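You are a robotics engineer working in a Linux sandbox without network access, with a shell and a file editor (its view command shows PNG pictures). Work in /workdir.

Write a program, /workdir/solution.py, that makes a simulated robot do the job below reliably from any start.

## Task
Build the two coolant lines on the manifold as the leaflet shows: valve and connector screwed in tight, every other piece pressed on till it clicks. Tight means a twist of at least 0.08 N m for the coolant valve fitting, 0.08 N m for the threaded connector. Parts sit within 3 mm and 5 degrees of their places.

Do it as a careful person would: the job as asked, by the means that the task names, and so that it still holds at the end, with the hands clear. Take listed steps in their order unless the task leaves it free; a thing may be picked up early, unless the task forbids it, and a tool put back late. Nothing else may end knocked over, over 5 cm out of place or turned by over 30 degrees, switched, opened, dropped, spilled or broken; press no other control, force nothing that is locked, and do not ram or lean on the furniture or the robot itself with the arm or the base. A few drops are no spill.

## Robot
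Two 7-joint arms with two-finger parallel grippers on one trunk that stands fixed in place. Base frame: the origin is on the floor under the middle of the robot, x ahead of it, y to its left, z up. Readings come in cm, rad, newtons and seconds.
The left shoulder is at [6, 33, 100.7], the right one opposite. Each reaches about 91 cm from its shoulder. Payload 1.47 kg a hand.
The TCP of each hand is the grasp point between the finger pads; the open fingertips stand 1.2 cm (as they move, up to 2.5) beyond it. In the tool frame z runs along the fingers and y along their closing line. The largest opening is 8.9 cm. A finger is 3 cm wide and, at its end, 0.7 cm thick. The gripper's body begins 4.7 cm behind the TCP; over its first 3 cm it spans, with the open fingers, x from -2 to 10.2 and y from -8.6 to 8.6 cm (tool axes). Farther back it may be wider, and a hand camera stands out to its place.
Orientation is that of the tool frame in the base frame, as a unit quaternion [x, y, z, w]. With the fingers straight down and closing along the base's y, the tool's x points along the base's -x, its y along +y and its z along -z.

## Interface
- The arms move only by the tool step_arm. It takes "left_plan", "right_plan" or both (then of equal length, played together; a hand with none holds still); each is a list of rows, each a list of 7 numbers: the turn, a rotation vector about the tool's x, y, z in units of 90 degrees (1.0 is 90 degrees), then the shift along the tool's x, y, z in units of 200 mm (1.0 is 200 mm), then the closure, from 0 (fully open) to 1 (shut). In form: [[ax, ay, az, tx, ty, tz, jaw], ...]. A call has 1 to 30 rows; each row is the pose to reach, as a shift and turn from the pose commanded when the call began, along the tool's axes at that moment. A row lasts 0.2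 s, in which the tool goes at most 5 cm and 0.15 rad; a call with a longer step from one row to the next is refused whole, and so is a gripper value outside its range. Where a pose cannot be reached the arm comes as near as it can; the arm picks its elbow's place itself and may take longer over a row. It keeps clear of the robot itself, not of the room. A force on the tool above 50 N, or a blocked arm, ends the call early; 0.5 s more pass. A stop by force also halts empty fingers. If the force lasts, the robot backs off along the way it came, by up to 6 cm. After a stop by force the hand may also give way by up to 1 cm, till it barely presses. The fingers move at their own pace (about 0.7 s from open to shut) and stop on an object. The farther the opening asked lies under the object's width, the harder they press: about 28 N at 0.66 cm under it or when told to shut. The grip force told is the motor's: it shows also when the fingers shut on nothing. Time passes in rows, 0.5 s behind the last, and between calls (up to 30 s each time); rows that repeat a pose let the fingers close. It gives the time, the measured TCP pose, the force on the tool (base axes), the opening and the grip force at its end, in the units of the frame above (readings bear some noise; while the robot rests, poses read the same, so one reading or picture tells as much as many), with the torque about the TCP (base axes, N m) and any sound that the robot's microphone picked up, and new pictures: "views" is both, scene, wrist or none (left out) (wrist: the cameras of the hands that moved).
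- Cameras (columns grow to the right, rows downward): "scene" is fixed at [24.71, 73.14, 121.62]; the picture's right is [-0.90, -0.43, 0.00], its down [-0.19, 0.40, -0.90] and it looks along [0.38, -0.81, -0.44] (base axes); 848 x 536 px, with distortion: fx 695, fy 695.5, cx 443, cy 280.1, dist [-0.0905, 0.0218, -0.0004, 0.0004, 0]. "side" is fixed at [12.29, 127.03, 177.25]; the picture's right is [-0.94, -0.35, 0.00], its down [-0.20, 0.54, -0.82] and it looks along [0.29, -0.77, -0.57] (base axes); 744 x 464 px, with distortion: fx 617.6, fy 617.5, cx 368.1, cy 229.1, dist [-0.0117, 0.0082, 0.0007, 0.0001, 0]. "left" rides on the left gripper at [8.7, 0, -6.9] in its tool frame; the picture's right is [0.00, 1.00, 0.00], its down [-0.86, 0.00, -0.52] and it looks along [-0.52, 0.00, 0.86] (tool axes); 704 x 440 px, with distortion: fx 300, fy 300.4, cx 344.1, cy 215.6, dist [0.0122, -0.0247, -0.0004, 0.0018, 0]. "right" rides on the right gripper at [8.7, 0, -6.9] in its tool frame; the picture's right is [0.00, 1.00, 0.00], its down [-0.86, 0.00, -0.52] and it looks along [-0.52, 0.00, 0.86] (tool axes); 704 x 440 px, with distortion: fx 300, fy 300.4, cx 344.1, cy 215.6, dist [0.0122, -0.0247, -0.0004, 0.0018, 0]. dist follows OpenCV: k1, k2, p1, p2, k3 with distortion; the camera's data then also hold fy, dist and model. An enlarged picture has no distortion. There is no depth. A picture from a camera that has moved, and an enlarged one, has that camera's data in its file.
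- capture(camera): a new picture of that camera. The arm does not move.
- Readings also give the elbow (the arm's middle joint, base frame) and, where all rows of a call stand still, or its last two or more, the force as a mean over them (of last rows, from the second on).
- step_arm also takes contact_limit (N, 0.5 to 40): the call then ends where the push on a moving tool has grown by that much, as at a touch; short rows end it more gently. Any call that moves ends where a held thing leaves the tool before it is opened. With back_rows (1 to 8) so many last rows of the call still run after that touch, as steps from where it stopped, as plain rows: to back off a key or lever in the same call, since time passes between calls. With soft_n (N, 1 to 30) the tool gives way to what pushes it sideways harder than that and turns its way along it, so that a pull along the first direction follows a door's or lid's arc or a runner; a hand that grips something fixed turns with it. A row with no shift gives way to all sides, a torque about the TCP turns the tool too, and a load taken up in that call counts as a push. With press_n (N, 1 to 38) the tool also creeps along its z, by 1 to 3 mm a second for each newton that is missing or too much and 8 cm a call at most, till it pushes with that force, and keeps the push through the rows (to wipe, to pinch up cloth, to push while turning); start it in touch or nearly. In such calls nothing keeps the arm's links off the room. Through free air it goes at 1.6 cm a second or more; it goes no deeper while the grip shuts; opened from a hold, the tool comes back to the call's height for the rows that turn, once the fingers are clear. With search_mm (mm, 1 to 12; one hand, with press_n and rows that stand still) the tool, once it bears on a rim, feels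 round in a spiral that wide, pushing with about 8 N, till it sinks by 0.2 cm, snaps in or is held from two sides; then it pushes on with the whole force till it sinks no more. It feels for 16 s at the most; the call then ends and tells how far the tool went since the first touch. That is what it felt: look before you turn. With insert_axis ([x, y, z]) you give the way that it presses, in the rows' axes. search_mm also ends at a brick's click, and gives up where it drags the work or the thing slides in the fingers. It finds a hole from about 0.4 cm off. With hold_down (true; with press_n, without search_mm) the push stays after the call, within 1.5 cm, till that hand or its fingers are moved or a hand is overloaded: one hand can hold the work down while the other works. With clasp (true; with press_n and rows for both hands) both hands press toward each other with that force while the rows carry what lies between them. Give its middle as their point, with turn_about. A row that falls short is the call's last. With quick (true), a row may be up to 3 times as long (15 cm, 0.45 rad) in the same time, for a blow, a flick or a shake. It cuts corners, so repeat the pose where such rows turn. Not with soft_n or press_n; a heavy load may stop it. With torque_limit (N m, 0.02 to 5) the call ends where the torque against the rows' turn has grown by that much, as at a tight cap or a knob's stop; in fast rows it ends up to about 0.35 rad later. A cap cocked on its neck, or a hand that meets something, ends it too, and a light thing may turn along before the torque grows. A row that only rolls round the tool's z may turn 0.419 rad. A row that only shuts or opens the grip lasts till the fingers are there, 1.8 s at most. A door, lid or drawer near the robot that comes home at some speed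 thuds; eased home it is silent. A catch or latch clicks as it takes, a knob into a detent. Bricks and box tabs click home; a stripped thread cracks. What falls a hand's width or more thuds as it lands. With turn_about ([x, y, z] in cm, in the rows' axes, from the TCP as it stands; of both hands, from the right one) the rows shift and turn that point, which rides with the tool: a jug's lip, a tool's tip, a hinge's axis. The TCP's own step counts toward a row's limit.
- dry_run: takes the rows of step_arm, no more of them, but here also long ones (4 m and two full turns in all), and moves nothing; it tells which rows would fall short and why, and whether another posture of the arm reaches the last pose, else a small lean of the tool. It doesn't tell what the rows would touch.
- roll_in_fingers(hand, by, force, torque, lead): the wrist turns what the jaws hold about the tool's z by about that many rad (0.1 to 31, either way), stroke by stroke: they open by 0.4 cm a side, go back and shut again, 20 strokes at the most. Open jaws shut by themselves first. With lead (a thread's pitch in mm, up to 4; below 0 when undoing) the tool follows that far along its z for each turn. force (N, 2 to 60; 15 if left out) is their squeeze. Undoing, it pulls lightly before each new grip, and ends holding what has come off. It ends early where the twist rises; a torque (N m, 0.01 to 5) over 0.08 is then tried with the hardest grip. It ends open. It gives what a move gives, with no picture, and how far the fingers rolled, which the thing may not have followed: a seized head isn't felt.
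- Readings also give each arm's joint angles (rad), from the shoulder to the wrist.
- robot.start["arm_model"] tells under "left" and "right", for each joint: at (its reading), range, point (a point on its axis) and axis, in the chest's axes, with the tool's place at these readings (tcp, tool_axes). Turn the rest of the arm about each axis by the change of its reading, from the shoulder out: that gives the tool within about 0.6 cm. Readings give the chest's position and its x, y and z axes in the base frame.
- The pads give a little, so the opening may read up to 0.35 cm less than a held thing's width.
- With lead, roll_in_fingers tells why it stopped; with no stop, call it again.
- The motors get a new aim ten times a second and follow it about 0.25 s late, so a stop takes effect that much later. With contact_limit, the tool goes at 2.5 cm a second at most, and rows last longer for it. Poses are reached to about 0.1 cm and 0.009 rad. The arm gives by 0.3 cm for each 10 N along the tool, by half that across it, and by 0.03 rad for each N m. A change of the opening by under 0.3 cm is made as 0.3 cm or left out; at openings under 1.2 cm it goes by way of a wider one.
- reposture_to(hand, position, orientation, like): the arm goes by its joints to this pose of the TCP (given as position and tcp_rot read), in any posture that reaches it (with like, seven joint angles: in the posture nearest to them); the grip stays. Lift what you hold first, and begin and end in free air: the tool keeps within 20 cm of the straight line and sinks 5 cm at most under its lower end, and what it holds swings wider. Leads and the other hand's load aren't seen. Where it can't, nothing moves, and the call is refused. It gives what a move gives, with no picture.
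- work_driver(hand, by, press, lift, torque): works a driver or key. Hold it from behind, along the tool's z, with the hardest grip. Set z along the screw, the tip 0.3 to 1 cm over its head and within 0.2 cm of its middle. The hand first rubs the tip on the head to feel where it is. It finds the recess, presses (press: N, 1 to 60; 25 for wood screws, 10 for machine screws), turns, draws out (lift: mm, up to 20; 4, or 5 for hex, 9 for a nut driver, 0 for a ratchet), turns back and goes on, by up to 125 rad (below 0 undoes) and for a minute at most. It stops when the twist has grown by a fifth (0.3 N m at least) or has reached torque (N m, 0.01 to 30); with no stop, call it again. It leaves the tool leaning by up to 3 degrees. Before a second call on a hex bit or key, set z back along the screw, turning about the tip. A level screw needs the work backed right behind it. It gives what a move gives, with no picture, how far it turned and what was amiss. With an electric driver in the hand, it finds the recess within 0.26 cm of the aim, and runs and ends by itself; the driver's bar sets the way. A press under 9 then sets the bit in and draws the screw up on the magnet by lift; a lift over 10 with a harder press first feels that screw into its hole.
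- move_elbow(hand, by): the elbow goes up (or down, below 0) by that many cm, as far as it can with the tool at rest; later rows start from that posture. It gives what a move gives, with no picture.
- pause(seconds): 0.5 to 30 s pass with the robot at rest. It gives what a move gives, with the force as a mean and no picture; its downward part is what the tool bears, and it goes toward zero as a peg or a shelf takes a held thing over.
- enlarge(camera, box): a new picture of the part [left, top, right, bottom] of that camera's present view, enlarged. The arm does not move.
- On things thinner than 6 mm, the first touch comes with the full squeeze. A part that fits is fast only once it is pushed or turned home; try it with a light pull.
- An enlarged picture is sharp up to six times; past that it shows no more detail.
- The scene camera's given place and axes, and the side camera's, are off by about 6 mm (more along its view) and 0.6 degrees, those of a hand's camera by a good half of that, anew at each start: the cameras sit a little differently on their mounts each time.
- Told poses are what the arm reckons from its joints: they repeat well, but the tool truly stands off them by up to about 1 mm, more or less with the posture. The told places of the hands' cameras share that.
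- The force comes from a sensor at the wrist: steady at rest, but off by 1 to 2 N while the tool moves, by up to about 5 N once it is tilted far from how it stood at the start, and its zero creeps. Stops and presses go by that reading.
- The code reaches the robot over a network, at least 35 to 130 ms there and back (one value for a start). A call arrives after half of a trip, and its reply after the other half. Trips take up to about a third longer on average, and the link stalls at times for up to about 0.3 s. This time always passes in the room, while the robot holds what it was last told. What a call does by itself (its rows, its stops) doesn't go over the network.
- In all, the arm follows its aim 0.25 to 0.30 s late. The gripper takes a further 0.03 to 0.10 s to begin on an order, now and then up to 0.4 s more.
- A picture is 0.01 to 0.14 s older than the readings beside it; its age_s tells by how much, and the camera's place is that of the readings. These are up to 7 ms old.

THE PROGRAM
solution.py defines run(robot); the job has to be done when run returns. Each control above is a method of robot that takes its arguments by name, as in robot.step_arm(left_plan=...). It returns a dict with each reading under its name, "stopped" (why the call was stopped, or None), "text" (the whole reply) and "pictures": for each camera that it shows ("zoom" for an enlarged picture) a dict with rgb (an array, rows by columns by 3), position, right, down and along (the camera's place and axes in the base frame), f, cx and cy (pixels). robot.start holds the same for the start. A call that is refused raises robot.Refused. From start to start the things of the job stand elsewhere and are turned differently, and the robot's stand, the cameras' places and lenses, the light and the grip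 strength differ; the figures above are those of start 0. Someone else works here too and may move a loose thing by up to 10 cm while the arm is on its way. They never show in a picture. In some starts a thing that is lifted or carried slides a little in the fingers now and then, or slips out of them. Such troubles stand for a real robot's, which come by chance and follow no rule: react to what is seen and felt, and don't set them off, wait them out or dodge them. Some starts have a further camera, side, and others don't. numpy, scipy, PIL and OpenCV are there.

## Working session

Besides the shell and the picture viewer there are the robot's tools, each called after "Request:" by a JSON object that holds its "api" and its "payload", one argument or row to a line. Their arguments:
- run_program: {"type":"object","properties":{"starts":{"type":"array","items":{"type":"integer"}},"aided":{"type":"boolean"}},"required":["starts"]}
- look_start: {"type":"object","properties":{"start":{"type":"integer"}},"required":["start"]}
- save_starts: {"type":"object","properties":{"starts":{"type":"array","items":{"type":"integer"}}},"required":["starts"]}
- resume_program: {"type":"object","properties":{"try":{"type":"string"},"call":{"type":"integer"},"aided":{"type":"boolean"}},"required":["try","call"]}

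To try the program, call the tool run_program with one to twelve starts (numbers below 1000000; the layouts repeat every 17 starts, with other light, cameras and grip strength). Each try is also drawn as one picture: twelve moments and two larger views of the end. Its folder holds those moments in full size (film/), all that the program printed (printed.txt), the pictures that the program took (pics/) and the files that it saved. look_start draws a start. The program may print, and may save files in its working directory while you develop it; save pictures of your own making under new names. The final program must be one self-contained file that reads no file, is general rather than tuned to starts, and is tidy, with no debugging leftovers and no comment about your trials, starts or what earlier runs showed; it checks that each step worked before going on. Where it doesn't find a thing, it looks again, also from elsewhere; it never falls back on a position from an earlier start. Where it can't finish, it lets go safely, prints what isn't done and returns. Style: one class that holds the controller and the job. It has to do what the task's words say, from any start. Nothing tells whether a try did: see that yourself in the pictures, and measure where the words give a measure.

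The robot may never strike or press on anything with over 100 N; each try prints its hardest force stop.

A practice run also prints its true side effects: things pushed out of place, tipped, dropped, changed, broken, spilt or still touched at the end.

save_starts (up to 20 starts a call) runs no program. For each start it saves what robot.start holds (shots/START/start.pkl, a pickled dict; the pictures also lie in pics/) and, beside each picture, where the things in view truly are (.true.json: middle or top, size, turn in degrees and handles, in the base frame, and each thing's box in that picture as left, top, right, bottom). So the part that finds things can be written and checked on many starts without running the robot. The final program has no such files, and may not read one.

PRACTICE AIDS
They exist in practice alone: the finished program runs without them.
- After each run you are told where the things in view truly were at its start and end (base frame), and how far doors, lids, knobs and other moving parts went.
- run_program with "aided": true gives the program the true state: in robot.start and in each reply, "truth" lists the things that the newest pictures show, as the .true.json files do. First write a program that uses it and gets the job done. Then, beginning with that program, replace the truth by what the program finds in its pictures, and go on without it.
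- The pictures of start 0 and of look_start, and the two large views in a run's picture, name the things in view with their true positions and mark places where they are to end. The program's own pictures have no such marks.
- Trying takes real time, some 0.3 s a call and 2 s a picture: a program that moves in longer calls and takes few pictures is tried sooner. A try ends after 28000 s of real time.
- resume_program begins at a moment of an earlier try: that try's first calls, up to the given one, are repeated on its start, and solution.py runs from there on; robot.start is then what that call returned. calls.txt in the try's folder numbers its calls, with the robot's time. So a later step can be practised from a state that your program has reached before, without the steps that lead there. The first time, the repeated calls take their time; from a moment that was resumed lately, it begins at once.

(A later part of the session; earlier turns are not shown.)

```bash
cd /workdir && cat src/d_fit.py src/e_map.py
```

```text
# ---------------------------------------------------------------- fitting parts to their outlines

def paint(view, colour):
    """Where a view shows orange or blue plastic, and points along that area's outline."""
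    if colour not in view.paints:
        r, g, b = np.moveaxis(view.soft, -1, 0)
        if colour == "orange":
            strength, pure = r - 1.15 * g, (g < 0.63 * r) & (b < 0.55 * r) & (g - b < 0.45 * (r - b)) & (r > 25)
        else:
            strength, pure = b - 1.15 * r, (r < 0.62 * b) & (g - r < 0.54 * (b - r)) & (b > 20)
        near = disc(3)
        level = cv2.GaussianBlur(cv2.dilate(strength, near) + cv2.erode(strength, near), (0, 0), 1.5) / 2
        pure = cv2.morphologyEx(pure.astype(np.uint8), cv2.MORPH_OPEN, disc(1))
        mask = (cv2.erode(pure, disc(2)) > 0) | (cv2.dilate(pure, disc(2)) > 0) & (strength > level)
        mask = cv2.GaussianBlur(mask.astype(np.float32), (0, 0), 1.0)
        loops = cv2.findContours((mask > 0.5).astype(np.uint8), cv2.RETR_LIST, cv2.CHAIN_APPROX_NONE)[0]
        loops = [loop[:, 0] for loop in loops if len(loop) > 30] + [np.zeros((0, 2), int)]
        stride = max(1, int(view.focal / 250))
        steps = np.concatenate([length(np.roll(loop, -stride, 0) - loop)[::stride] for loop in loops])
        x, y = np.concatenate([loop[::stride] for loop in loops]).T
        slope = np.stack(np.gradient(mask)[::-1], -1)[y, x]
        normals = -unit(slope)
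        pixels = np.stack([x, y], -1) + normals * ((mask[y, x] - 0.5) / np.maximum(length(slope), 0.2))[:, None]
        whole = cv2.erode(view.open.astype(np.uint8), disc(3), borderValue=0)[y, x] > 0
        view.paints[colour] = Record(mask=mask, pixels=pixels[whole], normals=normals[whole], steps=steps[whole])
    return view.paints[colour]


def hulls(shape, flat):
    """For each convex piece of a shape, the indices of the projected points on its outline."""
    flat = flat.astype(np.float32)
    return [cv2.convexHull(flat[low:high], returnPoints=False)[:, 0] + low for low, high in shape.pieces]


def silhouette(shape, flat, size):
    image = np.zeros(size, np.uint8)
    for hull in hulls(shape, flat):
        cv2.fillConvexPoly(image, np.round(flat[hull] * 16).astype(np.int32), 1, shift=4)
    return image


def gaps(shape, frame, view, pixels):
    """How far pixels lie outside a posed shape's outline, in cm; with the outline's points and normals there."""
    points = carry(frame, shape.points)
    flat = project(view, points)
    loops = hulls(shape, flat)
    first, second = np.concatenate(loops), np.concatenate([np.append(loop[1:], loop[0]) for loop in loops])
    sizes = [len(loop) for loop in loops]
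    edges = flat[second] - flat[first]
    normals = unit(edges[:, ::-1] * [1, -1])
    beyond = pixels @ normals.T - (flat[first] * normals).sum(1)
    piece = np.maximum.reduceat(beyond, np.cumsum([0] + sizes[:-1]), axis=1).argmin(1)
    edge = np.where(np.repeat(np.arange(len(sizes)), sizes) == piece[:, None], beyond, -np.inf).argmax(1)
    share = np.clip(((pixels - flat[first[edge]]) * edges[edge]).sum(1) / ((edges[edge] ** 2).sum(1) + 1e-9), 0, 1)
    spots = points[first[edge]] + share[:, None] * (points[second[edge]] - points[first[edge]])
    scale = carry(view.to_camera, spots)[:, 2] / view.focal
    return Record(gap=beyond[np.arange(len(edge)), edge] * scale, spots=spots, normals=normals[edge], scale=scale)


def evidence(shape, frame, views, others=(), reach=1.0):
    """The outline points of each view that lie near a posed shape and that other parts do not account for."""
    found = []
    middle = carry(frame, shape.middle)
    for view in views:
        seen, depth = paint(view, shape.colour), carry(view.to_camera, middle)[2]
        near = np.flatnonzero(length(seen.pixels - project(view, middle)) * depth < 1.3 * (shape.radius + reach) * view.focal)
        if len(near):
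            near = near[gaps(shape, frame, view, seen.pixels[near]).gap < reach]
        for other in others:
            if len(near) and length(other.frame[:3, 3] - middle) < 14:
                near = near[gaps(other.shape, other.frame, view, seen.pixels[near]).gap > 0.1]
        if len(near) > 10:
            thin = len(near) // 160 + 1
            near = near[::thin]
            found.append(Record(view=view, pixels=seen.pixels[near], normals=seen.normals[near],
                                steps=seen.steps[near] * thin))
    return found


def fit(shape, frame, found, spreads=(0.5, 0.4, 0.3, 0.2, 0.15, 0.1, 0.07, 0.07), hold=None):
    """Moves a shape onto outline points. Hold gives rows that a step from the first pose should keep at zero."""
    moved = np.zeros(6)
    for spread in spreads:
        middle = carry(frame, shape.middle)
        left, right = np.diag([0.05] * 3 + [0.15] * 3), np.zeros(6)
        if hold is not None:
            left, right = left + hold.T @ hold, -hold.T @ hold @ moved
        for seen in found:
            view, at = seen.view, gaps(shape, frame, seen.view, seen.pixels)
            tilt = (at.normals * (seen.pixels - view.centre)).sum(1, keepdims=True) / view.focal
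            push = np.hstack([at.normals, -tilt]) @ view.to_camera[:3, :3]
            rows = np.hstack([push, np.cross(at.spots - middle, push)])
            weight = (seen.steps * at.scale * np.maximum(0, (at.normals * seen.normals).sum(1)) ** 2
                      / (1 + (at.gap / spread) ** 2) ** 2 * 0.1 / (0.05 + at.scale))
            left, right = left + rows.T @ (rows * weight[:, None]), right + rows.T @ (weight * at.gap)
        step = np.linalg.solve(left, right)
        step /= max(1, length(step[:3]) / 0.7, length(step[3:]) / 0.3)
        frame, moved = shifted(turned(frame, rot(step[3:]), middle), step[:3]), moved + step
    return frame


def agreement(shape, frame, found):
    """The share of a posed shape's outline that the views confirm, less the outline that they show inside it.

    Each view may be off by a little.
    """
    shares = []
    for seen in found:
        view, at = seen.view, gaps(shape, frame, seen.view, seen.pixels)
        flat = project(view, carry(frame, shape.points))
        zoom = 60 / np.ptp(flat, axis=0).max()
        image = silhouette(shape, (flat - flat.min(0)) * zoom + 2, (65, 65))
        loop = max(cv2.findContours(image, cv2.RETR_EXTERNAL, cv2.CHAIN_APPROX_NONE)[0], key=len)[:, 0]
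        visible = cv2.remap(view.open.astype(np.float32), *((loop - 2) / zoom + flat.min(0)).T[:, None].astype(np.float32), 0).mean()
        slack, facing = 0.045 + 0.35 * at.scale, (at.normals * seen.normals).sum(1) > 0.6
        for _ in range(3):
            weighted = at.normals.T * seen.steps * at.scale * facing / (1 + (at.gap / 0.2) ** 2) ** 2
            at.gap -= at.normals @ np.linalg.solve(weighted @ at.normals + 1.5 * np.eye(2), weighted @ at.gap)
        along = np.exp(-(at.gap / slack) ** 2 / 2) * facing
        inside = np.clip(-at.gap / slack / 2 - 1, 0, 1)
        if visible > 0.6:
            shares.append(seen.steps @ (along - 0.4 * inside) * zoom / cv2.arcLength(loop, True) / visible)
    return float(np.mean(sorted(shares)[-3:])) if shares else 0.0


def coverage(shape, frame, view):
    """The share of a posed shape's area, as far as the fingers leave it in view, that has the shape's colour."""
    area = (silhouette(shape, project(view, carry(frame, shape.points)), view.open.shape) > 0) & view.open
    return paint(view, shape.colour).mask[area].mean() if area.sum() > 50 else 1.0


def turn_to_handle(frame, views):
    """A valve's frame, rolled about its axis to where the views show the black handle."""
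    rolls = np.radians(np.arange(0, 360, 2))
    points, middle = carry(frame @ pose(rot_z(rolls)), LEVER), carry(frame, 3 * Z)
    around = carry(frame, lathe([(height, 2.9) for height in (1.5, 3.3, 5.1)]))[None]
    score = 5 * np.minimum(0, points[..., 2].min(1) + 0.15)
    for view in views:
        orange = paint(view, "orange").mask
        plain = (sample(view, orange, around) < 0.1) & (sample(view, view.open, around) > 0.9)
        if plain.sum() > 30:
            tone = view.soft.mean(-1) + 2 * np.ptp(view.soft, axis=-1)
            dark = np.clip((1 - tone / min(0.85 * np.median(sample(view, tone, around)[plain]), 75)) / 0.15, -1, 1)
            sight = unit(view.eye - middle)
            only_across = 30 * np.vstack([np.eye(6)[3:], [*sight, 0, 0, 0]])
            shift = (fit(VALVE, frame, evidence(VALVE, frame, [view], (), 0.3), (0.1, 0.05), only_across) - frame)[:3, 3]
            hidden = ((points - middle) @ sight < 0.3) * sample(view, orange, points + shift)
            seen = sample(view, dark * view.open, points + shift) * (1 - hidden)
            score = score + seen.mean(1) * min(1, view.focal / length(view.eye - middle) / 30)
    near = np.cos(rolls - rolls[score.argmax()]) > 0.8
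    weight = near * np.maximum(0, score - score.max() + 0.15 * (score.max() - np.median(score)) + 1e-6)
    return frame @ pose(rot_z(np.angle(weight @ np.exp(1j * rolls))))


def refine(part, views, others, reach=0.5, hold=None):
    """Fits a part anew to the views, and tells how well they agree with it."""
    for spreads in ((reach, reach / 2, 0.2, 0.15), (0.15, 0.1, 0.07, 0.07, 0.05)):
        found = evidence(part.shape, part.frame, views, others, max(0.4, spreads[0]))
        part.frame = fit(part.shape, part.frame, found, spreads, hold)
        if part.shape is VALVE:
            part.frame = turn_to_handle(part.frame, views)
    return agreement(part.shape, part.frame, found)


def unexplained(view, colour, parts):
    mask = paint(view, colour).mask.copy()
    for part in parts:
        flat = project(view, carry(part.frame, part.shape.points))
        if abs(flat).max() < 5000:
            mask[cv2.dilate(silhouette(part.shape, flat, mask.shape), disc(2)) > 0] = 0
    return mask


def guesses(shapes, view, mask, middle, radius):
    """Likely poses of shapes within one patch of colour, from sliding their outlines over it."""
    step = 0.15
    sight = unit(middle - view.eye)
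    across = unit(np.cross(sight, view.to_camera[0, :3]))
    axes = np.array([across, np.cross(sight, across)])
    ticks = step * np.arange(-int((radius + 2) / step), int((radius + 2) / step) + 1)
    plane = middle + np.stack(np.meshgrid(ticks, ticks), -1) @ axes
    patch, out = sample(view, mask, plane), []
    for shape in shapes:
        half, ranked = int(shape.radius / step) + 5, []
        turns = [lying(shape, heading) for heading in np.radians(np.arange(0, 360, 10))]
        turns += [rot_z(heading) @ flip for flip in (np.eye(3), TOOL_DOWN)
                  for heading in np.radians(np.arange(0, 180, 20 if shape.wide else 180))]
        for turn in turns:
            image = silhouette(shape, (shape.points - shape.middle) @ turn.T @ axes.T / step + half, (2 * half + 1,) * 2)
            inner, outer = image - 0.7 * cv2.erode(image, disc(2)), cv2.dilate(image, disc(2)) - image
            match = cv2.filter2D(patch, -1, inner / inner.sum() - outer / outer.sum(), borderType=cv2.BORDER_CONSTANT)
            _, score, _, (column, row) = cv2.minMaxLoc(match)
            ranked.append((score, turn, plane[row, column]))
        kept = []
        for score, turn, place in sorted(ranked, key=lambda entry: -entry[0]):
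            if score > 0.33 and len(kept) < 3 and all(angle_between(turn[:, 2], old[:, 2]) > 0.6 for old in kept):
                kept.append(turn)
                height = middle[2] + abs(turn[2, 2]) * max(0, shape.height / 2 - 1.3)
                out.append(Record(shape=shape, frame=pose(turn, on_level(view, project(view, place), height) - turn @ shape.middle)))
    return out


def find_parts(views, area, wanted, known):
    """Finds the wanted shapes among the orange and blue patches on an area of the bench."""
    wanted, found = list(wanted), []
    level = FLOOR + 1.3 * Z
    visible = [flattened(view, view.open, 1.3) for view in views]
    for colour, _ in product(("orange", "blue"), range(3)):
        shapes = list({shape.name: shape for shape in wanted if shape.colour == colour}.values())
        masks = [unexplained(view, colour, known + found) for view in views] if shapes else []
        painted = sum(flattened(view, mask, 1.3) * seen for view, mask, seen in zip(views, masks, visible))
        patches = cv2.morphologyEx((area & (painted > 0.3 * sum(visible) + 0.2)).astype(np.uint8), cv2.MORPH_OPEN, disc(2))
        count, labels = cv2.connectedComponents(cv2.dilate(patches, disc(2)))
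        options = []
        for cells in (labels == label for label in range(1, count)):
            middle = level[cells].mean(0)
            steep = [seen[cells].mean() ** 2 * unit(view.eye - middle)[2] for view, seen in zip(views, visible)]
            best = int(np.argmax(steep))
            options += guesses(shapes, views[best], masks[best], middle, length(level[cells] - middle).max())
        for option in options:
            seen = evidence(option.shape, option.frame, views, known + found)
            option.frame = fit(option.shape, option.frame, seen)
            option.score = agreement(option.shape, option.frame, seen)
        while options:
            options = [option for option in options if option.score > 0.42 and option.shape.name in [s.name for s in wanted]
                       and -0.7 < carry(option.frame, option.shape.points)[:, 2].min() < BLOCK_TOP + 0.6]
            if options:
                best = options.pop(int(np.argmax([(o.score - 0.35) * o.shape.radius ** 0.5 for o in options])))
                best.score = refine(best, views, known + found, 0.3)
                wanted.pop([shape.name for shape in wanted].index(best.shape.name))
                found.append(best)
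            for option in options:
                if length(option.frame[:3, 3] - best.frame[:3, 3]) < 12:
                    option.score = agreement(option.shape, option.frame, evidence(option.shape, option.frame, views, known + found))
    return found


# ---------------------------------------------------------------- the height map of the bench

CELL = 0.2
CORNER = np.array([-30.0, -56.0])
FLOOR = np.stack(np.meshgrid(np.arange(-30, 40, CELL), np.arange(-56, 56, CELL), [0.0], indexing="ij"), -1)[:, :, 0]
BACK, BESIDE = FLOOR[..., 0], abs(FLOOR[..., 1])
FINGER_MARGINS = (0.0, 0.2, 0.4, 0.7)
LEAFLET_SLOPE = 2.7
BOARD_TOP, BOARD_LIGHT = 1.0, (32, 118)
TALLEST, VOID = 10.5, -50.0
MANIFOLD_BOXES = (((-BASE_HALF[0], -BASE_HALF[1], 0), (*BASE_HALF, BASE_TOP)),
                  ((-BLOCK_HALF[0], -BLOCK_HALF[1], 0), (*BLOCK_HALF, BLOCK_TOP)),
                  ((0, -0.9, 0), (INLET_REACH, 0.9, BLOCK_TOP)))


def disc(radius):
    ticks = np.arange(-int(radius + 0.01), int(radius + 0.01) + 1)
    return (np.hypot(*np.meshgrid(ticks, ticks)) <= radius + 0.3).astype(np.uint8)


def spread(heights, radius):
    return cv2.dilate(heights.astype(np.float32), disc(radius / CELL))


def cells_of(points):
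    cells = np.clip(((points[..., :2] - CORNER) / CELL + 0.5).astype(int), 0, np.array(BACK.shape) - 1)
    return cells[..., 0], cells[..., 1]


def headroom(heights, points):
    """The least height of each set of points over a map."""
    return (points[..., 2] - heights[cells_of(points)]).min(-1)


def flattened(view, image, level):
    """An image as it falls on a level plane, in the cells of the map."""
    cells = np.array([[0, CELL, CORNER[0]], [CELL, 0, CORNER[1]], [0, 0, level], [0, 0, 1]])
    lens = np.array([[view.focal, 0, view.centre[0]], [0, view.focal, view.centre[1]], [0, 0, 1]])
    return cv2.warpPerspective(image.astype(np.float32), lens @ view.to_camera[:3] @ cells, BACK.shape[::-1],
                               flags=cv2.INTER_LINEAR | cv2.WARP_INVERSE_MAP)


def share_of(views, masks, level):
    """For each cell, the share of the views that see it in which it falls on their mask."""
    return (sum(flattened(view, mask & view.open, level) for view, mask in zip(views, masks))
            / (sum(flattened(view, view.open, level) for view in views) + 0.05))


def patches_of(mask):
    count, labels = cv2.connectedComponents(mask.astype(np.uint8))
    return [labels == label for label in range(1, count)]


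def opened(mask, radius):
    return cv2.morphologyEx(mask.astype(np.uint8), cv2.MORPH_OPEN, disc(radius / CELL)) > 0


def bench_ends(views, bench):
    """How far the bench is seen to reach to the right and to the left."""
    along = np.arange(-90.0, 90.0)
    strip = carry(bench, np.stack(np.meshgrid(np.arange(-9.0, 20.0), along, [0.0]), -1)[:, :, 0])
    seen = np.max([sample(view, is_bench(view.soft) & view.open, strip) for view in views], 0)
    along = along[(seen > 0.9).sum(1) >= 3]
    return np.array([along.min(), along.max()])


def unmapped_bench():
    """What is assumed of a bench not yet looked at: low things all over it, and a leaflet at the back."""
    return np.where(BACK < -16, VOID, np.maximum(np.where(BESIDE < 26, 6, TALLEST), (BACK - 14) * LEAFLET_SLOPE))


def find_boards(views, area):
    """The cells that flat dark boards cover."""
    dark = share_of(views, [is_grey(view.soft, *BOARD_LIGHT) for view in views], BOARD_TOP) > 0.65
    boards = np.zeros(BACK.shape, np.uint8)
    for patch in patches_of(opened(dark & area, 0.6)):
        box = cv2.minAreaRect(np.argwhere(patch)[:, ::-1].astype(np.float32))
        if patch.sum() * CELL ** 2 > 60 and patch.sum() > 0.6 * np.prod(box[1]):
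            corners = cv2.boxPoints((box[0], np.add(box[1], 1), box[2]))
            cv2.fillConvexPoly(boards, np.round(corners * 16).astype(np.int32), 1, shift=4)
    return boards > 0


def covered(view, parts):
    """The pixels that parts cover in a view."""
    image = np.zeros(view.open.shape, np.uint8)
    for part in parts:
        points = carry(part.frame, part.shape.points)
        if carry(view.to_camera, points)[:, 2].min() > 3:
            image |= silhouette(part.shape, project(view, points), image.shape)
            if part.shape is VALVE:
                handle = project(view, carry(part.frame, HANDLE))
                cv2.fillConvexPoly(image, cv2.convexHull(handle.astype(np.int32)), 1)
    return image


def carve(views, base, boards, parts):
    """For each cell, the level above which the views see past it to the bench, a board or the manifold."""
    floors = []
    for view in views:
        pixels = np.stack(np.indices(view.open.shape)[::-1], -1)
        on_board = spread(boards, 0.4)[cells_of(on_level(view, pixels, BOARD_TOP))] > 0
        light = np.minimum(view.soft.mean(-1), 255)
        even = abs(light / (cv2.medianBlur(light.astype(np.uint8), 31) + 1.0) - 1) < 0.15
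        floor = (even & (is_bench(view.soft) | on_board & is_grey(view.soft, *BOARD_LIGHT))).astype(np.uint8)
        floor = cv2.morphologyEx(cv2.morphologyEx(floor, cv2.MORPH_OPEN, disc(2)), cv2.MORPH_CLOSE, disc(2))
        for low, high in MANIFOLD_BOXES:
            corners = box_points(np.subtract(low, 0.25), np.add(high, 0.25), 20)
            if carry(view.to_camera, corners)[:, 2].min() > 3:
                cv2.fillConvexPoly(floor, cv2.convexHull(project(view, corners).astype(np.int32)), 1)
        floors.append(floor & view.open)
    plastic = [cv2.dilate(covered(view, parts), disc(6)) for view in views]
    heights, below = base.copy(), 0.0
    for level in [*np.arange(0.25, 3.1, 0.25), *np.arange(3.5, TALLEST + 0.1, 0.7)]:
        past = np.max([flattened(view, floor, below) for view, floor in zip(views, floors)], 0) > 0.5
        borne = below <= heights + 0.8 * (heights > 0)
        heights[borne & ~past & (share_of(views, plastic, below) < 0.45) & (level > base)] = level
        below = level
    things = np.where(heights > base + 0.3, heights, 0).astype(np.float32)
    return np.maximum(base, cv2.morphologyEx(things, cv2.MORPH_OPEN, disc(1)))


def cut_to_labels(views, heights, area):
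    """Lowers the boxes in a map to the level at which the views agree on their white labels."""
    white = [is_grey(cv2.dilate(view.soft, disc(2)), 115, 500) for view in views]
    levels = np.arange(2.5, 8, 0.5)
    shares = np.array([share_of(views, white, level) for level in levels])
    for patch in patches_of(opened(area & (heights > 3), 2.5)):
        best = np.argmax((shares[:, patch] ** 4).sum(1) / (shares[:, patch].sum(1) + 1))
        box = spread(opened(patch & (shares[best] > 0.8), 1.0), 5.0) > 0
        heights = np.where(box, np.minimum(heights, levels[best] + 0.4), heights)
    return heights


def free_depth(views):
    """Where the bench's front edge lies and, all along the bench, where the things at its back begin."""
    bare = opened(np.max([flattened(view, is_bench(view.soft) & view.open, 0) for view in views], 0) > 0.5, 0.6)
    front = BACK[np.argmax((bare & (BESIDE < 30)).sum(1) * CELL > 20), 0]
    reach = np.where(bare & (BACK < 20), BACK, 12).max(0, keepdims=True).astype(np.float32)
    return front, cv2.erode(cv2.morphologyEx(reach, cv2.MORPH_CLOSE, np.ones((1, 45))), np.ones((1, 15)))


def map_ground(views, front, back, parts):
    """The heights of the bare bench, boards and manifold, and of all that stands there besides the parts."""
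    area = (BACK > front) & (BACK < back)
    boards = find_boards(views, area)
    base = boards * BOARD_TOP
    for low, high in MANIFOLD_BOXES:
        base[((FLOOR[..., :2] > np.subtract(low[:2], 0.05)) & (FLOOR[..., :2] < np.add(high[:2], 0.05))).all(-1)] = high[2]
    heights = cut_to_labels(views, carve(views, base, boards, parts), area)
    heights = np.where(BACK > back - 0.3, np.maximum(base, 1 + (BACK - back) * LEAFLET_SLOPE), heights)
    heights = np.where(BACK < front + 0.7, np.where(BACK < front - 0.5, VOID, base), heights)
    return heights.astype(np.float32)


def with_parts(ground, parts):
    heights = ground.astype(np.float32)
    for part in parts:
        points = carry(part.frame, part.shape.skin)
        np.maximum.at(heights, cells_of(points), points[:, 2])
    return heights


def make_terrain(heights):
    """A height map, widened by the margins that fingers, hand and arm keep."""
    coarse = cv2.dilate(spread(heights, 0.5)[2::5, 2::5], disc(ARM_RADIUS / CELL / 5))
    return Record(fingers=[spread(heights, margin) for margin in FINGER_MARGINS], hand=spread(heights, 1.2),
                  passing=spread(heights, 2.2), arm=coarse.repeat(5, 0).repeat(5, 1))
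```

```bash
cd /workdir && cat src/f_grasp.py; sed -n 1,330p src/g_class.py
```

```text
# ---------------------------------------------------------------- ways to hold a part

PLAY, TIP_GAP = 0.35, 0.15
TILTS = np.radians([0, 10, -10, 20, -20, 30, -30, 42, -42, 55, -55])


@lru_cache(maxsize=None)
def finger_sweep(width):
    """Points on the outside of the room that the fingers need to close on this width, in the tool frame."""
    inner, tip = width / 2, fingertip(width)
    outer = inner + PLAY + PAD_THICK
    pad = box_points((-PAD_HALF, inner, tip - PAD_LENGTH), (PAD_HALF, outer, tip), 0.55)
    pad = pad[(abs(pad[:, 0]) == PAD_HALF) | (pad[:, 2] == tip) | (pad[:, 1] == outer) & (pad[:, 2] > tip - 1.2)]
    backing = box_points((-0.9, outer + 0.55, tip - PAD_LENGTH), (0.9, outer + 0.55, tip - 0.9), 0.65)
    return np.vstack([pad, backing, pad * [1, -1, 1], backing * [1, -1, 1]])


def pad_depth(points, tip):
    """How far points in the tool frame lie inside the edge of the pads."""
    return np.minimum(PAD_HALF - abs(points[..., 0]), PAD_LENGTH / 2 - abs(points[..., 2] - tip + PAD_LENGTH / 2))


def closing_lines(part, for_fitting):
    """Lines along which the fingers may close on a part, each with the width and where the two pads may touch."""
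    shape, turn = part.shape, part.frame[:3, :3]
    level = np.arctan2(-turn[2, 0], turn[2, 1])
    around = [X] if shape.wide else rot_z(level + np.radians(np.arange(0, 180, 15))) @ X
    lines = []
    for line in around:
        low, high = (shape.skin @ line).min(), (shape.skin @ line).max()
        spots = facing = shape.waist + line * (low + high) / 2
        if shape is VALVE and high - low > 2.45:
            facing = HANDLE[abs(HANDLE @ line) > abs(HANDLE @ line).max() - 0.02]
        lines.append(Record(line=line, width=high - low, spots=spots, facing=facing, whole=True))
    if not for_fitting:
        for line, (point, width) in product(around, shape.nips):
            spots = np.array([point], float)
            lines.append(Record(line=line, width=width, spots=spots, facing=spots, whole=False))
        if shape is not BRANCH:
            spots = lathe([(shape.height / 2, 0.25)], 8)
            line = unit(turn[:, 2] * [1, 1, 0]) @ turn if abs(turn[2, 2]) < 0.35 else Z
            lines.append(Record(line=line, width=np.ptp(shape.skin @ line), spots=spots, facing=spots, whole=True))
    return [entry for entry in lines if abs(turn[2] @ entry.line) < 0.55]


def pinches_along(part, entry, terrain):
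    """Tool poses that close along one line with the fingers as deep as the terrain lets them go, and their merit."""
    line, spots = part.frame[:3, :3] @ entry.line, carry(part.frame, entry.spots)
    down = unit(line * line[2] - Z)
    level = np.cross(line, down)
    width = round(entry.width, 1)
    tip, sweep = fingertip(width), finger_sweep(width)
    turns = np.concatenate([np.stack([level, line, down], -1) @ rot_y(TILTS) @ rot_z(flip) for flip in (0.0, np.pi)])
    reach = np.ptp(spots @ level) / 2 + 1.3
    slides = np.linspace(-reach, reach, 2 * int(reach / 0.3) + 1)[:, None, None] * level
    tools = pose(turns, spots.mean(0) + slides - (tip - 1.3) * turns[:, :, 2]).reshape(-1, 4, 4)
    points = carry(tools, sweep)
    for _ in range(1 if abs(line[2]) < 0.02 else 3):
        rise = np.clip(TIP_GAP - headroom(terrain.fingers[1], points), 0, 3)[:, None] * down / down[2]
        tools, points = shifted(tools, rise), points + rise[:, None]
    depths, facing = (pad_depth(carry(inverse(tools) @ part.frame, touch), tip) for touch in (entry.spots, entry.facing))
    depths = np.minimum(depths, facing.max(1, keepdims=True))
    keep = (depths.max(1) > (0.08 if part.shape is FLAT_NOZZLE else 0.28)) & (headroom(terrain.fingers[1], points) > 0.1)
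    tools, points, depths = tools[keep], points[keep], depths[keep]
    keep = headroom(terrain.hand, carry(tools, hand_points(round(width + 1, 1))[1])) > 0.6
    own = carry(inverse(tools) @ part.frame, part.shape.skin[::7])
    keep &= own[..., 2].min(1) > -4
    if not entry.whole:
        beside = abs(own[..., 1]) - width / 2
        keep &= ~((abs(own[..., 0]) < PAD_HALF + 0.15) & (own[..., 2] < tip + 0.1) & (beside > 0.08) & (beside < 1.8)).any(1)
    tools, points, depths = tools[keep], points[keep], depths[keep]
    spare = sum(extra * (headroom(terrain.fingers[i], points) > 0.05) for i, extra in ((2, 0.2), (3, 0.3)))
    heights = np.where(depths > 0.12, entry.spots[:, 2], np.nan)
    span = np.nan_to_num(np.fmax.reduce(heights, 1) - np.fmin.reduce(heights, 1))
    merit = 2.5 * np.minimum(depths.max(1), 0.7) + 0.4 * np.minimum(span, 1.8) + 1.4 * spare - 1.2 * abs(line[2])
    return [Record(tool=tool, width=entry.width, opening=min(WIDEST, entry.width + 2 * PLAY + room), down=down,
                   depth=depth, merit=value + 0.4 * (tool[:3, 2] @ down - 1))
            for tool, room, depth, value in zip(tools, spare, depths.max(1), merit)]


def pinches(part, terrain, for_fitting):
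    return [pinch for entry in closing_lines(part, for_fitting) for pinch in pinches_along(part, entry, terrain)]


def slides(part, heights):
    """Shifts by which a part can slide over a map, each with the part as it would then lie."""
    low, skin = -spread(-heights, 0.5), carry(part.frame, part.shape.skin[::3])
    least = min(0, headroom(low, skin)) - 0.25
    for heading, distance in product(np.radians(np.arange(0, 360, 22.5)), (2.5, 5.0, 8.0)):
        shift = distance * rot_z(heading) @ X
        path = skin + np.linspace(0, 1, 14)[:, None, None] * shift
        if headroom(low, path).min() > least and low[cells_of(path[-1].mean(0) + 2.5 * unit(shift))] >= 0:
            yield shift, Record(shape=part.shape, frame=shifted(part.frame, shift - max(0, headroom(heights, path[-1])) * Z))


def room_around(part, heights):
    """How far, on the whole, a lying part is from steps in a map."""
    skin = carry(part.frame, part.shape.skin)
    level = abs(heights - heights[cells_of(skin.mean(0))]) < 0.3
    return np.minimum(cv2.distanceTransform(level.astype(np.uint8), cv2.DIST_L2, 5)[cells_of(skin)] * CELL, 3).mean()


def pushing_tools(part, shift, terrain, with_part):
    """Tool poses from which the shut fingertips push a part along by a shift, each with its merit."""
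    fingers, body = hand_points(0.0)
    skin, path = carry(part.frame, part.shape.skin), np.linspace(0, 1, 10)[:, None, None, None] * (shift + 0.5 * unit(shift))
    tips = skin.mean(0) * [1, 1, 0] - np.arange(0.5, part.shape.radius + 3, 0.25)[:, None] * unit(shift)
    found = []
    for spin, lean in product(np.radians([0, 90, 180, 270]), (0 * X, 0.4 * X, -0.4 * X, 0.4 * Y, -0.4 * Y, -0.7 * Y)):
        turn = rot(lean) @ rot_z(np.arctan2(shift[1], shift[0]) + spin) @ TOOL_DOWN
        tools = pose(turn, tips - fingertip(0) * turn[:, 2])
        rise = TIP_GAP - headroom(terrain.fingers[1], carry(tools, fingers[::2]) + path).min(0)
        tools = shifted(tools, np.maximum(rise, TIP_GAP)[:, None] * Z)
        own = carry(inverse(tools), skin[::3] - 0.7 * unit(shift))
        bite = np.minimum(np.minimum(PAD_HALF - abs(own[..., 0]), PAD_THICK - abs(own[..., 1]) + 0.3), fingertip(0) - own[..., 2])
        clear = ((headroom(with_part.fingers[1], carry(tools, fingers)) > 0.1) & (bite.max(1) > 0.25)
                 & (headroom(terrain.hand, carry(tools, body) + path).min(0) > 0.5))
        found += [(tool, -0.5 * length(lean) - 0.5 * up) for tool, up in zip(tools[clear][:1], rise[clear])]
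    return found


def upright_tools(step, held, width, terrain, in_advance=False):
    """Tool poses that put a held part (its pose in the tool frame) on its place, each with its room to spare.

    A plan made in advance needs wider margins, as the part never sits in the fingers quite as planned.
    """
    turns = np.radians([0, 180] if step.shape.wide else np.arange(0, 360, 15))
    foot = step.frame if step.below else shifted(step.frame, (THREAD_DEPTH - LEAD_IN) * Z)
    tools = foot @ pose(rot_z(turns)) @ inverse(held)
    tools = tools[tools[:, 0, 2] > (-0.1 if in_advance else -0.3)]
    fingers, body = carry(tools, finger_sweep(round(width, 1))), carry(tools, hand_points(round(width + 1, 1))[1])
    finger_room, body_room = headroom(terrain.fingers[0], fingers), headroom(terrain.hand, body)
    least = np.minimum(finger_room, fingers[..., 2].min(1) - foot[2, 3] + 0.75)
    if in_advance:
        clear = (least > 0.35) & (body_room > 0.7)
    else:
        clear = (least > 0.1) & (headroom(terrain.fingers[3], body) > 0.2)
    spare = np.clip(body_room, -1, 2) / 4 + 0.5 * np.clip(finger_room, 0, 0.8)
    return list(zip(tools[clear], spare[clear]))


def free_spots(heights, shape):
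    """Level places on the bench or a board with room all round for a part and the fingers, the roomiest first."""
    spots = []
    for level in (0.0, BOARD_TOP):
        room = cv2.distanceTransform((abs(heights - level) < 0.1).astype(np.uint8), cv2.DIST_L2, 5) * CELL
        merit = (np.minimum(room - shape.radius, 3) + 0.4 * np.minimum(length(FLOOR * [1, 0.8, 0]), 14)
                 - 0.3 * np.maximum(0, abs(BACK - 2) - 6) - 0.2 * np.maximum(0, BESIDE - 20))
        merit[room < max(0.75 * shape.radius, 2.3)] = -np.inf
        for _ in range(6):
            cell = np.unravel_index(merit.argmax(), merit.shape)
            if np.isfinite(merit[cell]):
                spots.append((merit[cell], FLOOR[cell] + level * Z))
            merit[length(FLOOR - FLOOR[cell]) < 4] = -np.inf
    return [spot for _, spot in sorted(spots, key=lambda entry: -entry[0])]


def laid_down(shape, spot, heading, held):
    """The pose of a held part lying at a spot, rolled so that the tool points down as far as it can."""
    turns = lying(shape, heading) @ rot_z(np.radians([0, 180] if shape.wide else np.arange(0, 360, 5)))
    turn = turns[(turns @ held[:3, :3].T)[:, 2, 2].argmin()]
    middle = spot - ((shape.skin - shape.middle) @ turn[2]).min() * Z
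    return pose(turn, middle - turn @ shape.middle)


def laying_tools(shape, places, held, width, terrain, highest):
    """Tool poses that leave a held part at most this high over one of these places, each with its merit."""
    tools = []
    for rank, (spot, heading) in enumerate(places):
        tool = laid_down(shape, spot, heading, held) @ inverse(held)
        drop = max(0, TIP_GAP - headroom(terrain.fingers[2], carry(tool, finger_sweep(round(width, 1)))),
                   0.6 - headroom(terrain.hand, carry(tool, hand_points(round(width + 1, 1))[1])))
        if drop < highest:
            tools.append((shifted(tool, drop * Z), -0.1 * rank - 2 * drop))
    return tools


# ---------------------------------------------------------------- the job

NO_LOAD = np.zeros((0, 3))
TIGHT_NM, TIGHTENING = 0.12, 0.26
GRIP_BEARS, HARDEST_PUSH, ARM_STIFFNESS = 19, 34, 20
WALL_GAP = 12.8
ATTEMPTS = 6


class Setback(Exception):
    """A step did not work out; the scene is looked at anew."""


class CoolantLines:
    def __init__(self, robot):
        self.robot = robot
        self.state = dict(robot.start)
        self.lens = {hand: robot.start["pictures"][hand] for hand in HANDS}
        self.arms = {hand: arm_geometry(robot.start, hand) for hand in HANDS}
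        self.white = {hand: white_of(self.lens[hand]["rgb"]) for hand in HANDS}
        self.mount = {hand: np.zeros(7) for hand in HANDS}
        self.bench = {hand: pose() for hand in HANDS}
        self.opening = {hand: WIDEST for hand in HANDS}
        self.aim = {hand: self.told(hand) for hand in HANDS}
        self.idle = {hand: np.zeros(6) for hand in HANDS}
        self.resting = dict.fromkeys(HANDS)
        self.hands, self.active, self.ends, self.lane = [], None, None, None
        self.steps, self.loose, self.held = leaflet_steps(), [], None
        self.ground = unmapped_bench()
        self.terrain = make_terrain(self.ground)
        self.clicks, self.setbacks, self.random = 0, 0, np.random.default_rng(0)

    # ------------------------------------------------------------ readings and plain moves

    def call(self, control, **arguments):
        try:
            reply = getattr(self.robot, control)(**arguments)
        except self.robot.Refused as refusal:
            raise Setback(f"{control} was refused: {refusal}") from refusal
        self.state.update(reply)
        self.clicks += any(word in line for line in reply["text"].splitlines() if "heard" in line for word in ("snap", "click"))
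        return reply

    def told(self, hand):
        return pose(Rotation.from_quat(self.state[hand + "_tcp_rot"]).as_matrix(), self.state[hand + "_position"])

    def tool(self, hand):
        return inverse(self.bench[hand]) @ self.told(hand)

    def joints(self, hand):
        return np.array(self.state[hand + "_joint angles"])

    def width(self, hand):
        return self.state[hand + "_gripper_width"]

    def wrench(self, hand):
        """The force and the torque on the tool as read, in the bench's axes."""
        return (np.array([self.state[hand + "_ft_force"], self.state[hand + "_ft_torque"]]) @ self.bench[hand][:3, :3]).ravel()

    def borne(self, hand):
        """How much force and torque have changed since the hand was last free."""
        return self.wrench(hand) - self.idle[hand]

    def shoulder(self, hand):
        return carry(inverse(self.bench[hand]), self.arms[hand].shoulder)

    def rows(self, hand, steps, **options):
        """Plays steps (a turn in rad and a shift in cm, in the tool's axes) with the present opening."""
        jaw = float(np.clip(1 - self.opening[hand] / WIDEST, 0, 1))
        plan = [[*map(float, np.asarray(step) / ([np.pi / 2] * 3 + [20] * 3)), jaw] for step in steps]
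        reply = self.call("step_arm", **{hand + "_plan": plan}, **options)
        self.aim[hand] = self.aim[hand] @ pose(rot(steps[-1][:3]), steps[-1][3:])
        if reply["stopped"] or "press_n" in options:
            self.aim[hand] = self.told(hand)
        return reply

    def grip(self, hand, opening):
        self.opening[hand] = opening
        self.rows(hand, np.zeros((2, 6)))

    def glide(self, hand, goal, stride=1.5, swing=0.12, **options):
        """Moves the tool straight to a pose, and tells whether something stopped it."""
        way = inverse(self.aim[hand]) @ self.bench[hand] @ goal
        turn, shift = rot_vector(way[:3, :3]), way[:3, 3]
        count = int(np.clip(np.ceil(max(length(shift) / stride, length(turn) / swing)), 1, 29))
        shares = [*np.arange(1, count + 1) / count, 1]
        return self.rows(hand, np.outer(shares, [*turn, *shift]), **options)["stopped"]

    def move_freely(self, hand, goal, stride=1.5):
        """Moves the tool straight to a pose where nothing should be in its way."""
        for _ in range(2):
            stopped = self.glide(hand, goal, stride, contact_limit=8)
            self.aim[hand], miss = self.told(hand), apart(self.tool(hand), goal)[0]
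            if stopped or miss < 0.13:
                break
        if stopped or miss > 0.5:
            raise Setback("the hand was held up on its way")
        self.idle[hand] = self.wrench(hand)

    def relax(self, hand):
        """Gives way to what pushes on the tool, till little of that is left."""
        self.glide(hand, self.tool(hand), 0.4)
        for _ in range(4):
            force = self.borne(hand)[:3]
            if length(force) < 3:
                break
            self.glide(hand, shifted(inverse(self.bench[hand]) @ self.aim[hand], force / ARM_STIFFNESS), 0.2)
        self.aim[hand] = self.told(hand)

    def twist(self, hand, angle, **options):
        """Turns the tool about the upright through its TCP, and tells whether something stopped it."""
        aim = inverse(self.bench[hand]) @ self.aim[hand]
        return self.glide(hand, turned(aim, rot_z(angle), aim[:3, 3]), **options)

    def feel_in(self, hand, force, reach):
        """Presses down, feeling round for the hole under what the hand holds."""
        self.rows(hand, np.zeros((3, 6)), press_n=force, search_mm=reach, insert_axis=(-self.tool(hand)[2, :3]).tolist())
        self.relax(hand)

    def push(self, hand, force):
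        """Pushes straight down from a light touch till there is a click or this force; tells whether there was.

        The arm gives under the load, also sideways, so its aim is led on by what it has given.
        """
        start, clicks = self.tool(hand), self.clicks
        aim, borne = inverse(self.bench[hand]) @ self.aim[hand], 0.0
        while self.clicks == clicks and borne < force and start[2, 3] - min(aim[2, 3] + 2.5, self.tool(hand)[2, 3]) < 1.0:
            aim = shifted(aim, (start - self.tool(hand))[:3, 3] * [1, 1, 0] - np.clip((force - borne) / 20, 0.12, 0.4) * Z)
            if self.glide(hand, aim, 0.1):
                break
            borne = self.borne(hand)[2]
        self.relax(hand)
        return self.clicks > clicks or borne >= force

    def view(self, hand, picture):
        return make_view(picture, self.white[hand], self.mount[hand], self.width(hand), self.bench[hand])

    def look(self, hand, box):
        return self.view(hand, self.call("enlarge", camera=hand, box=[int(v) for v in box])["pictures"]["zoom"])

    def look_at(self, hand, target, radius):
        """An enlarged view of what lies around a target."""
        lens = self.lens[hand]
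        size = np.array(lens["rgb"].shape[1::-1])
        seen = carry(inverse(self.tool(hand) @ CAMERA), target)
        half = np.minimum(lens["f"] * radius / max(seen[2], 1) * np.array([1.3, 1]), size / 2)
        middle = np.clip([lens["cx"], lens["cy"]] + lens["f"] * seen[:2] / max(seen[2], 1), half, size - half)
        return self.look(hand, (*(middle - half), *(middle + half)))

    # ------------------------------------------------------------ postures and routes

    def arm_places(self, hand, joints):
        """The tool's pose and the centres of balls that cover the arm, in the bench frame."""
        tools, balls = forward(self.arms[hand], joints)
        to_bench = inverse(self.bench[hand])
        return to_bench @ tools, carry(to_bench, balls)

    def set_lane(self, trust):
        """The arms stay within the bench's ends, where walls may stand, or at least no farther out than the shoulders."""
        right, left = trust * self.ends + [WALL_GAP, -WALL_GAP]
        self.lane = min(right, self.shoulder("right")[1] - 1.5), max(left, self.shoulder("left")[1] + 1.5)
        self.resting = dict.fromkeys(HANDS)
        self.resting = {hand: self.rest_posture(hand) for hand in HANDS}

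    def arm_room(self, hand, joints, terrain=None):
        """The room to spare between an arm and the bench, its ends and the robot's trunk.

        With a terrain to plan on, the other arm is taken to be at rest; else things count as they are now.
        """
        tools, balls = self.arm_places(hand, joints)
        own = carry(self.bench[hand], balls)
        mine = np.concatenate([balls, carry(tools, HAND_BALLS)], -2)
        gaps_to = [mine[..., 1] - self.lane[0], self.lane[1] - mine[..., 1],
                   np.maximum(own[..., 0] - PLATFORM_FRONT, own[..., 2] - PLATFORM_TOP - 2) - ARM_RADIUS,
                   length(own[..., 5:, :2] - self.arms[hand].shoulder[:2]) - 17]
        other = HANDS[hand == "left"]
        other_joints = self.resting[other] if terrain else self.joints(other)
        if other_joints is not None:
            their_tool, theirs = self.arm_places(other, other_joints)
            theirs = np.vstack([theirs, carry(their_tool, HAND_BALLS)])
            gaps_to.append(length(mine[..., None, :] - theirs).min(-1) - 2 * ARM_RADIUS - 3)
        return np.minimum(headroom((terrain or self.terrain).arm, balls) - ARM_RADIUS, np.concatenate(gaps_to, -1).min(-1))

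    def posture(self, hand, tool, near=None, terrain=None):
        """The easiest clear posture for a tool pose and its cost, or None; only such as an arm takes by itself."""
        joints = postures(self.arms[hand], self.bench[hand] @ tool)
        cost = strain(self.arms[hand], joints)
        if near is not None:
            cost = cost + 0.15 * length(joints - near)
        order = np.argsort(cost)[:60]
        order = order[~np.tril(length(joints[order, None] - joints[order]) < 1.2, -1).any(1)]
        order = order[self.arm_room(hand, joints[order], terrain) > 0] if len(order) else order
        return Record(joints=joints[order[0]], cost=cost[order[0]]) if len(order) else None

    def load(self, hand):
        holds = self.held and self.held.hand == hand
        return carry(self.held.pose, self.held.part.shape.points[::9]) if holds else NO_LOAD

    def hand_room(self, hand, tools):
        """How far the hand and its load pass over everything."""
        fingers, body = hand_points(round(self.width(hand), 1))
        return headroom(self.terrain.passing, carry(tools, np.vstack([fingers[::5], body, self.load(hand)])))

    def route(self, hand, begin, end):
        """Postures from one toward another that keep clear of everything, as low and straight as may be."""
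        arm, ends = self.arms[hand], np.array([begin, end])
        tools = self.arm_places(hand, ends)[0]
        first, last = tools[:, :3, 3]
        arm_room, hand_room = min(-1, self.arm_room(hand, ends).min() - 0.5), min(1.5, self.hand_room(hand, tools).min() - 0.3)
        straight, swung = (first + last) / 2, self.arm_places(hand, (begin + end) / 2)[0][:3, 3]
        for rise, middle in product((0, 3, 6, 10, 15, 21), (straight, swung, (-9, *straight[1:]))):
            corners = np.array([first, first, middle, last, last])
            if self.held:
                corners[2, 0] = max(corners[2, 0], -5)
            corners[1:4, 2] = np.maximum(corners[1:4, 2], max(first[2], last[2]) + rise if rise else 0)
            shares = np.array([0, 0, 0.5, 1, 1])
            effort = np.cumsum([0, *(length(np.diff(corners, axis=0)) / 3 + np.diff(shares) * abs(end - begin).max() / 0.12)])
            at = np.linspace(0, effort[-1], int(effort[-1]) + 3)
            places, shares = np.stack([np.interp(at, effort, column) for column in corners.T], -1), np.interp(at, effort, shares)
            turns = self.arm_places(hand, begin + shares[:, None] * (end - begin))[0][:, :3, :3]
            if self.hand_room(hand, pose(turns, places)).min() > hand_room - 1:
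                way = in_strides(arm, homing(arm, begin, end, carry(self.bench[hand], places), shares))[1:]
                taken = self.arm_places(hand, way)[0]
                if (max(apart(taken[-1], tools[1])) < 0.03 and self.hand_room(hand, taken).min() > hand_room
                        and self.arm_room(hand, way).min() > arm_room):
                    return way
        return None

    def waypoints(self, hand, joints):
        """Postures by way of which an arm may get to one that it cannot go to directly."""
        halfway = self.arm_places(hand, (self.joints(hand) + joints) / 2)[0]
        tools = [self.above(hand, tool, least) for tool, least in ((self.tool(hand), 0), (halfway, 0), (halfway, 8))]
        for pitch, ahead, beside in product((0.5, 0.0, 1.0), (-9, 2), (0.5, 0.0, 0.9)):
            tools.append(pose(rot_y(-pitch) @ TOOL_DOWN, (ahead, beside * self.shoulder(hand)[1], 27)))
        return (found.joints for found in (self.posture(hand, tool, joints) for tool in tools) if found)

    def way_to(self, hand, joints):
        """A route to a posture, or else to a waypoint from which there is one; with its goal."""
        def arrives(way):
            return way is not None and abs(way[-1] - joints)[:4].max() < 1.2

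        way = self.route(hand, self.joints(hand), joints)
        if arrives(way):
            return way, joints
        for via in self.waypoints(hand, joints):
            way = self.route(hand, self.joints(hand), via)
            begin = None if way is None else self.swivel(hand, way[-1], via)[1]
            if way is not None and abs(begin - self.joints(hand)).max() > 0.1 and arrives(self.route(hand, begin, joints)):
                return way, via
        raise Setback("no clear way for the arm")

    def travel(self, hand, joints):
        """Takes the arm to a posture through free air."""
        for _ in range(6):
            way, goal = self.way_to(hand, joints)
            if self.go_along(hand, way):
                self.bring_elbow(hand, goal)
                taken, meant = strain(self.arms[hand], np.array([self.joints(hand), joints]))
                if goal is joints and (abs(self.joints(hand) - joints)[4:].max() < 1.5 or taken < meant + 1):
                    return
        raise Setback("the arm does not take the posture")

    def go_along(self, hand, way):
        """Leads the tool as these postures would, and tells whether the arm has kept to them to the end."""
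        for piece in np.array_split(way, len(way) // 13 + 1):
            tools = forward(self.arms[hand], piece)[0]
            steps = inverse(self.aim[hand]) @ tools
            reply = self.rows(hand, np.hstack([rot_vector(steps[:, :3, :3]), steps[:, :3, 3]]))
            distance, angle = apart(self.told(hand), tools[-1])
            self.aim[hand] = self.told(hand) if distance > 0.25 or angle > 0.03 else self.aim[hand]
            if reply["stopped"] or distance > 1 or angle > 0.1:
                raise Setback(f"the arm did not get through: {reply['stopped'] or 'it fell short'}")
            if abs(self.joints(hand) - piece[-1]).max() > 0.25:
                return False
        return True

    def swivel(self, hand, joints, goal):
        """How far the elbow can be raised, with the tool at rest, toward where a goal has it; and the posture then."""
        arm = self.arms[hand]
        way = steer(arm, np.linspace(joints, goal, 8), forward(arm, joints)[0][None])
        heights = forward(arm, way)[1][:, 0, 2]
        end = heights.argmax() or -1
        clear = self.arm_room(hand, way).min() > min(-1.5, self.arm_room(hand, joints) - 0.5)
        return (heights[end] - heights[0], way[end]) if clear and abs(heights[end] - heights[0]) > 0.6 else (0.0, joints)

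    def bring_elbow(self, hand, goal):
        lift = self.swivel(hand, self.joints(hand), goal)[0]
        if lift:
            self.call("move_elbow", hand=hand, by=float(lift))

    def above(self, hand, tool, least):
        """A tool pose raised till hand and load pass over everything."""
        return shifted(tool, max(least, 1.8 - self.hand_room(hand, tool)) * Z)

    def hover(self, hand, tool, near, least):
        found = self.posture(hand, self.above(hand, tool, least), near) or self.posture(hand, self.above(hand, tool, 2.0), near)
        if found is None:
            raise Setback("the arm cannot get above the place")
        self.travel(hand, found.joints)

    def rise(self, hand, least):
        self.move_freely(hand, self.above(hand, self.tool(hand), least))

    def rest_posture(self, hand):
        """A posture out of the other arm's way: before the own shoulder, with the hand's camera turned outward."""
        shoulder, plans = self.arms[hand].shoulder, []
        side = np.sign(shoulder[1])
        for ahead, outward, spin in product((36, 41, 46, 51), (8, 4, 0, -5, -10), (1.5, 0.8, 0)):
            place = shoulder[0] + ahead, shoulder[1] + side * outward, self.bench[hand][2, 3] + 33
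            found = self.posture(hand, inverse(self.bench[hand]) @ pose(rot_z(side * spin) @ TOOL_DOWN, place), terrain=self.terrain)
            if found:
                room = min(4, self.arm_room(hand, found.joints, self.terrain))
                plans.append((0.5 * found.cost + 0.1 * (ahead - outward) - 0.5 * spin - 0.3 * room, found.joints))
        return min(plans, key=lambda plan: plan[0])[1] if plans else self.joints(hand)

    def rest(self, hand):
        if max(apart(self.told(hand), forward(self.arms[hand], self.resting[hand])[0])) > 0.5:
            self.travel(hand, self.resting[hand])

    def use(self, hand):
        if self.active != hand:
            self.rest(HANDS[hand == "left"])
            self.active = hand

    # ------------------------------------------------------------ looking

    def vantages(self, hand, target, distance):
        """Postures from which the hand's camera sees a target clear of the fingers."""
        self.use(hand)
        self.grip(hand, WIDEST)
```

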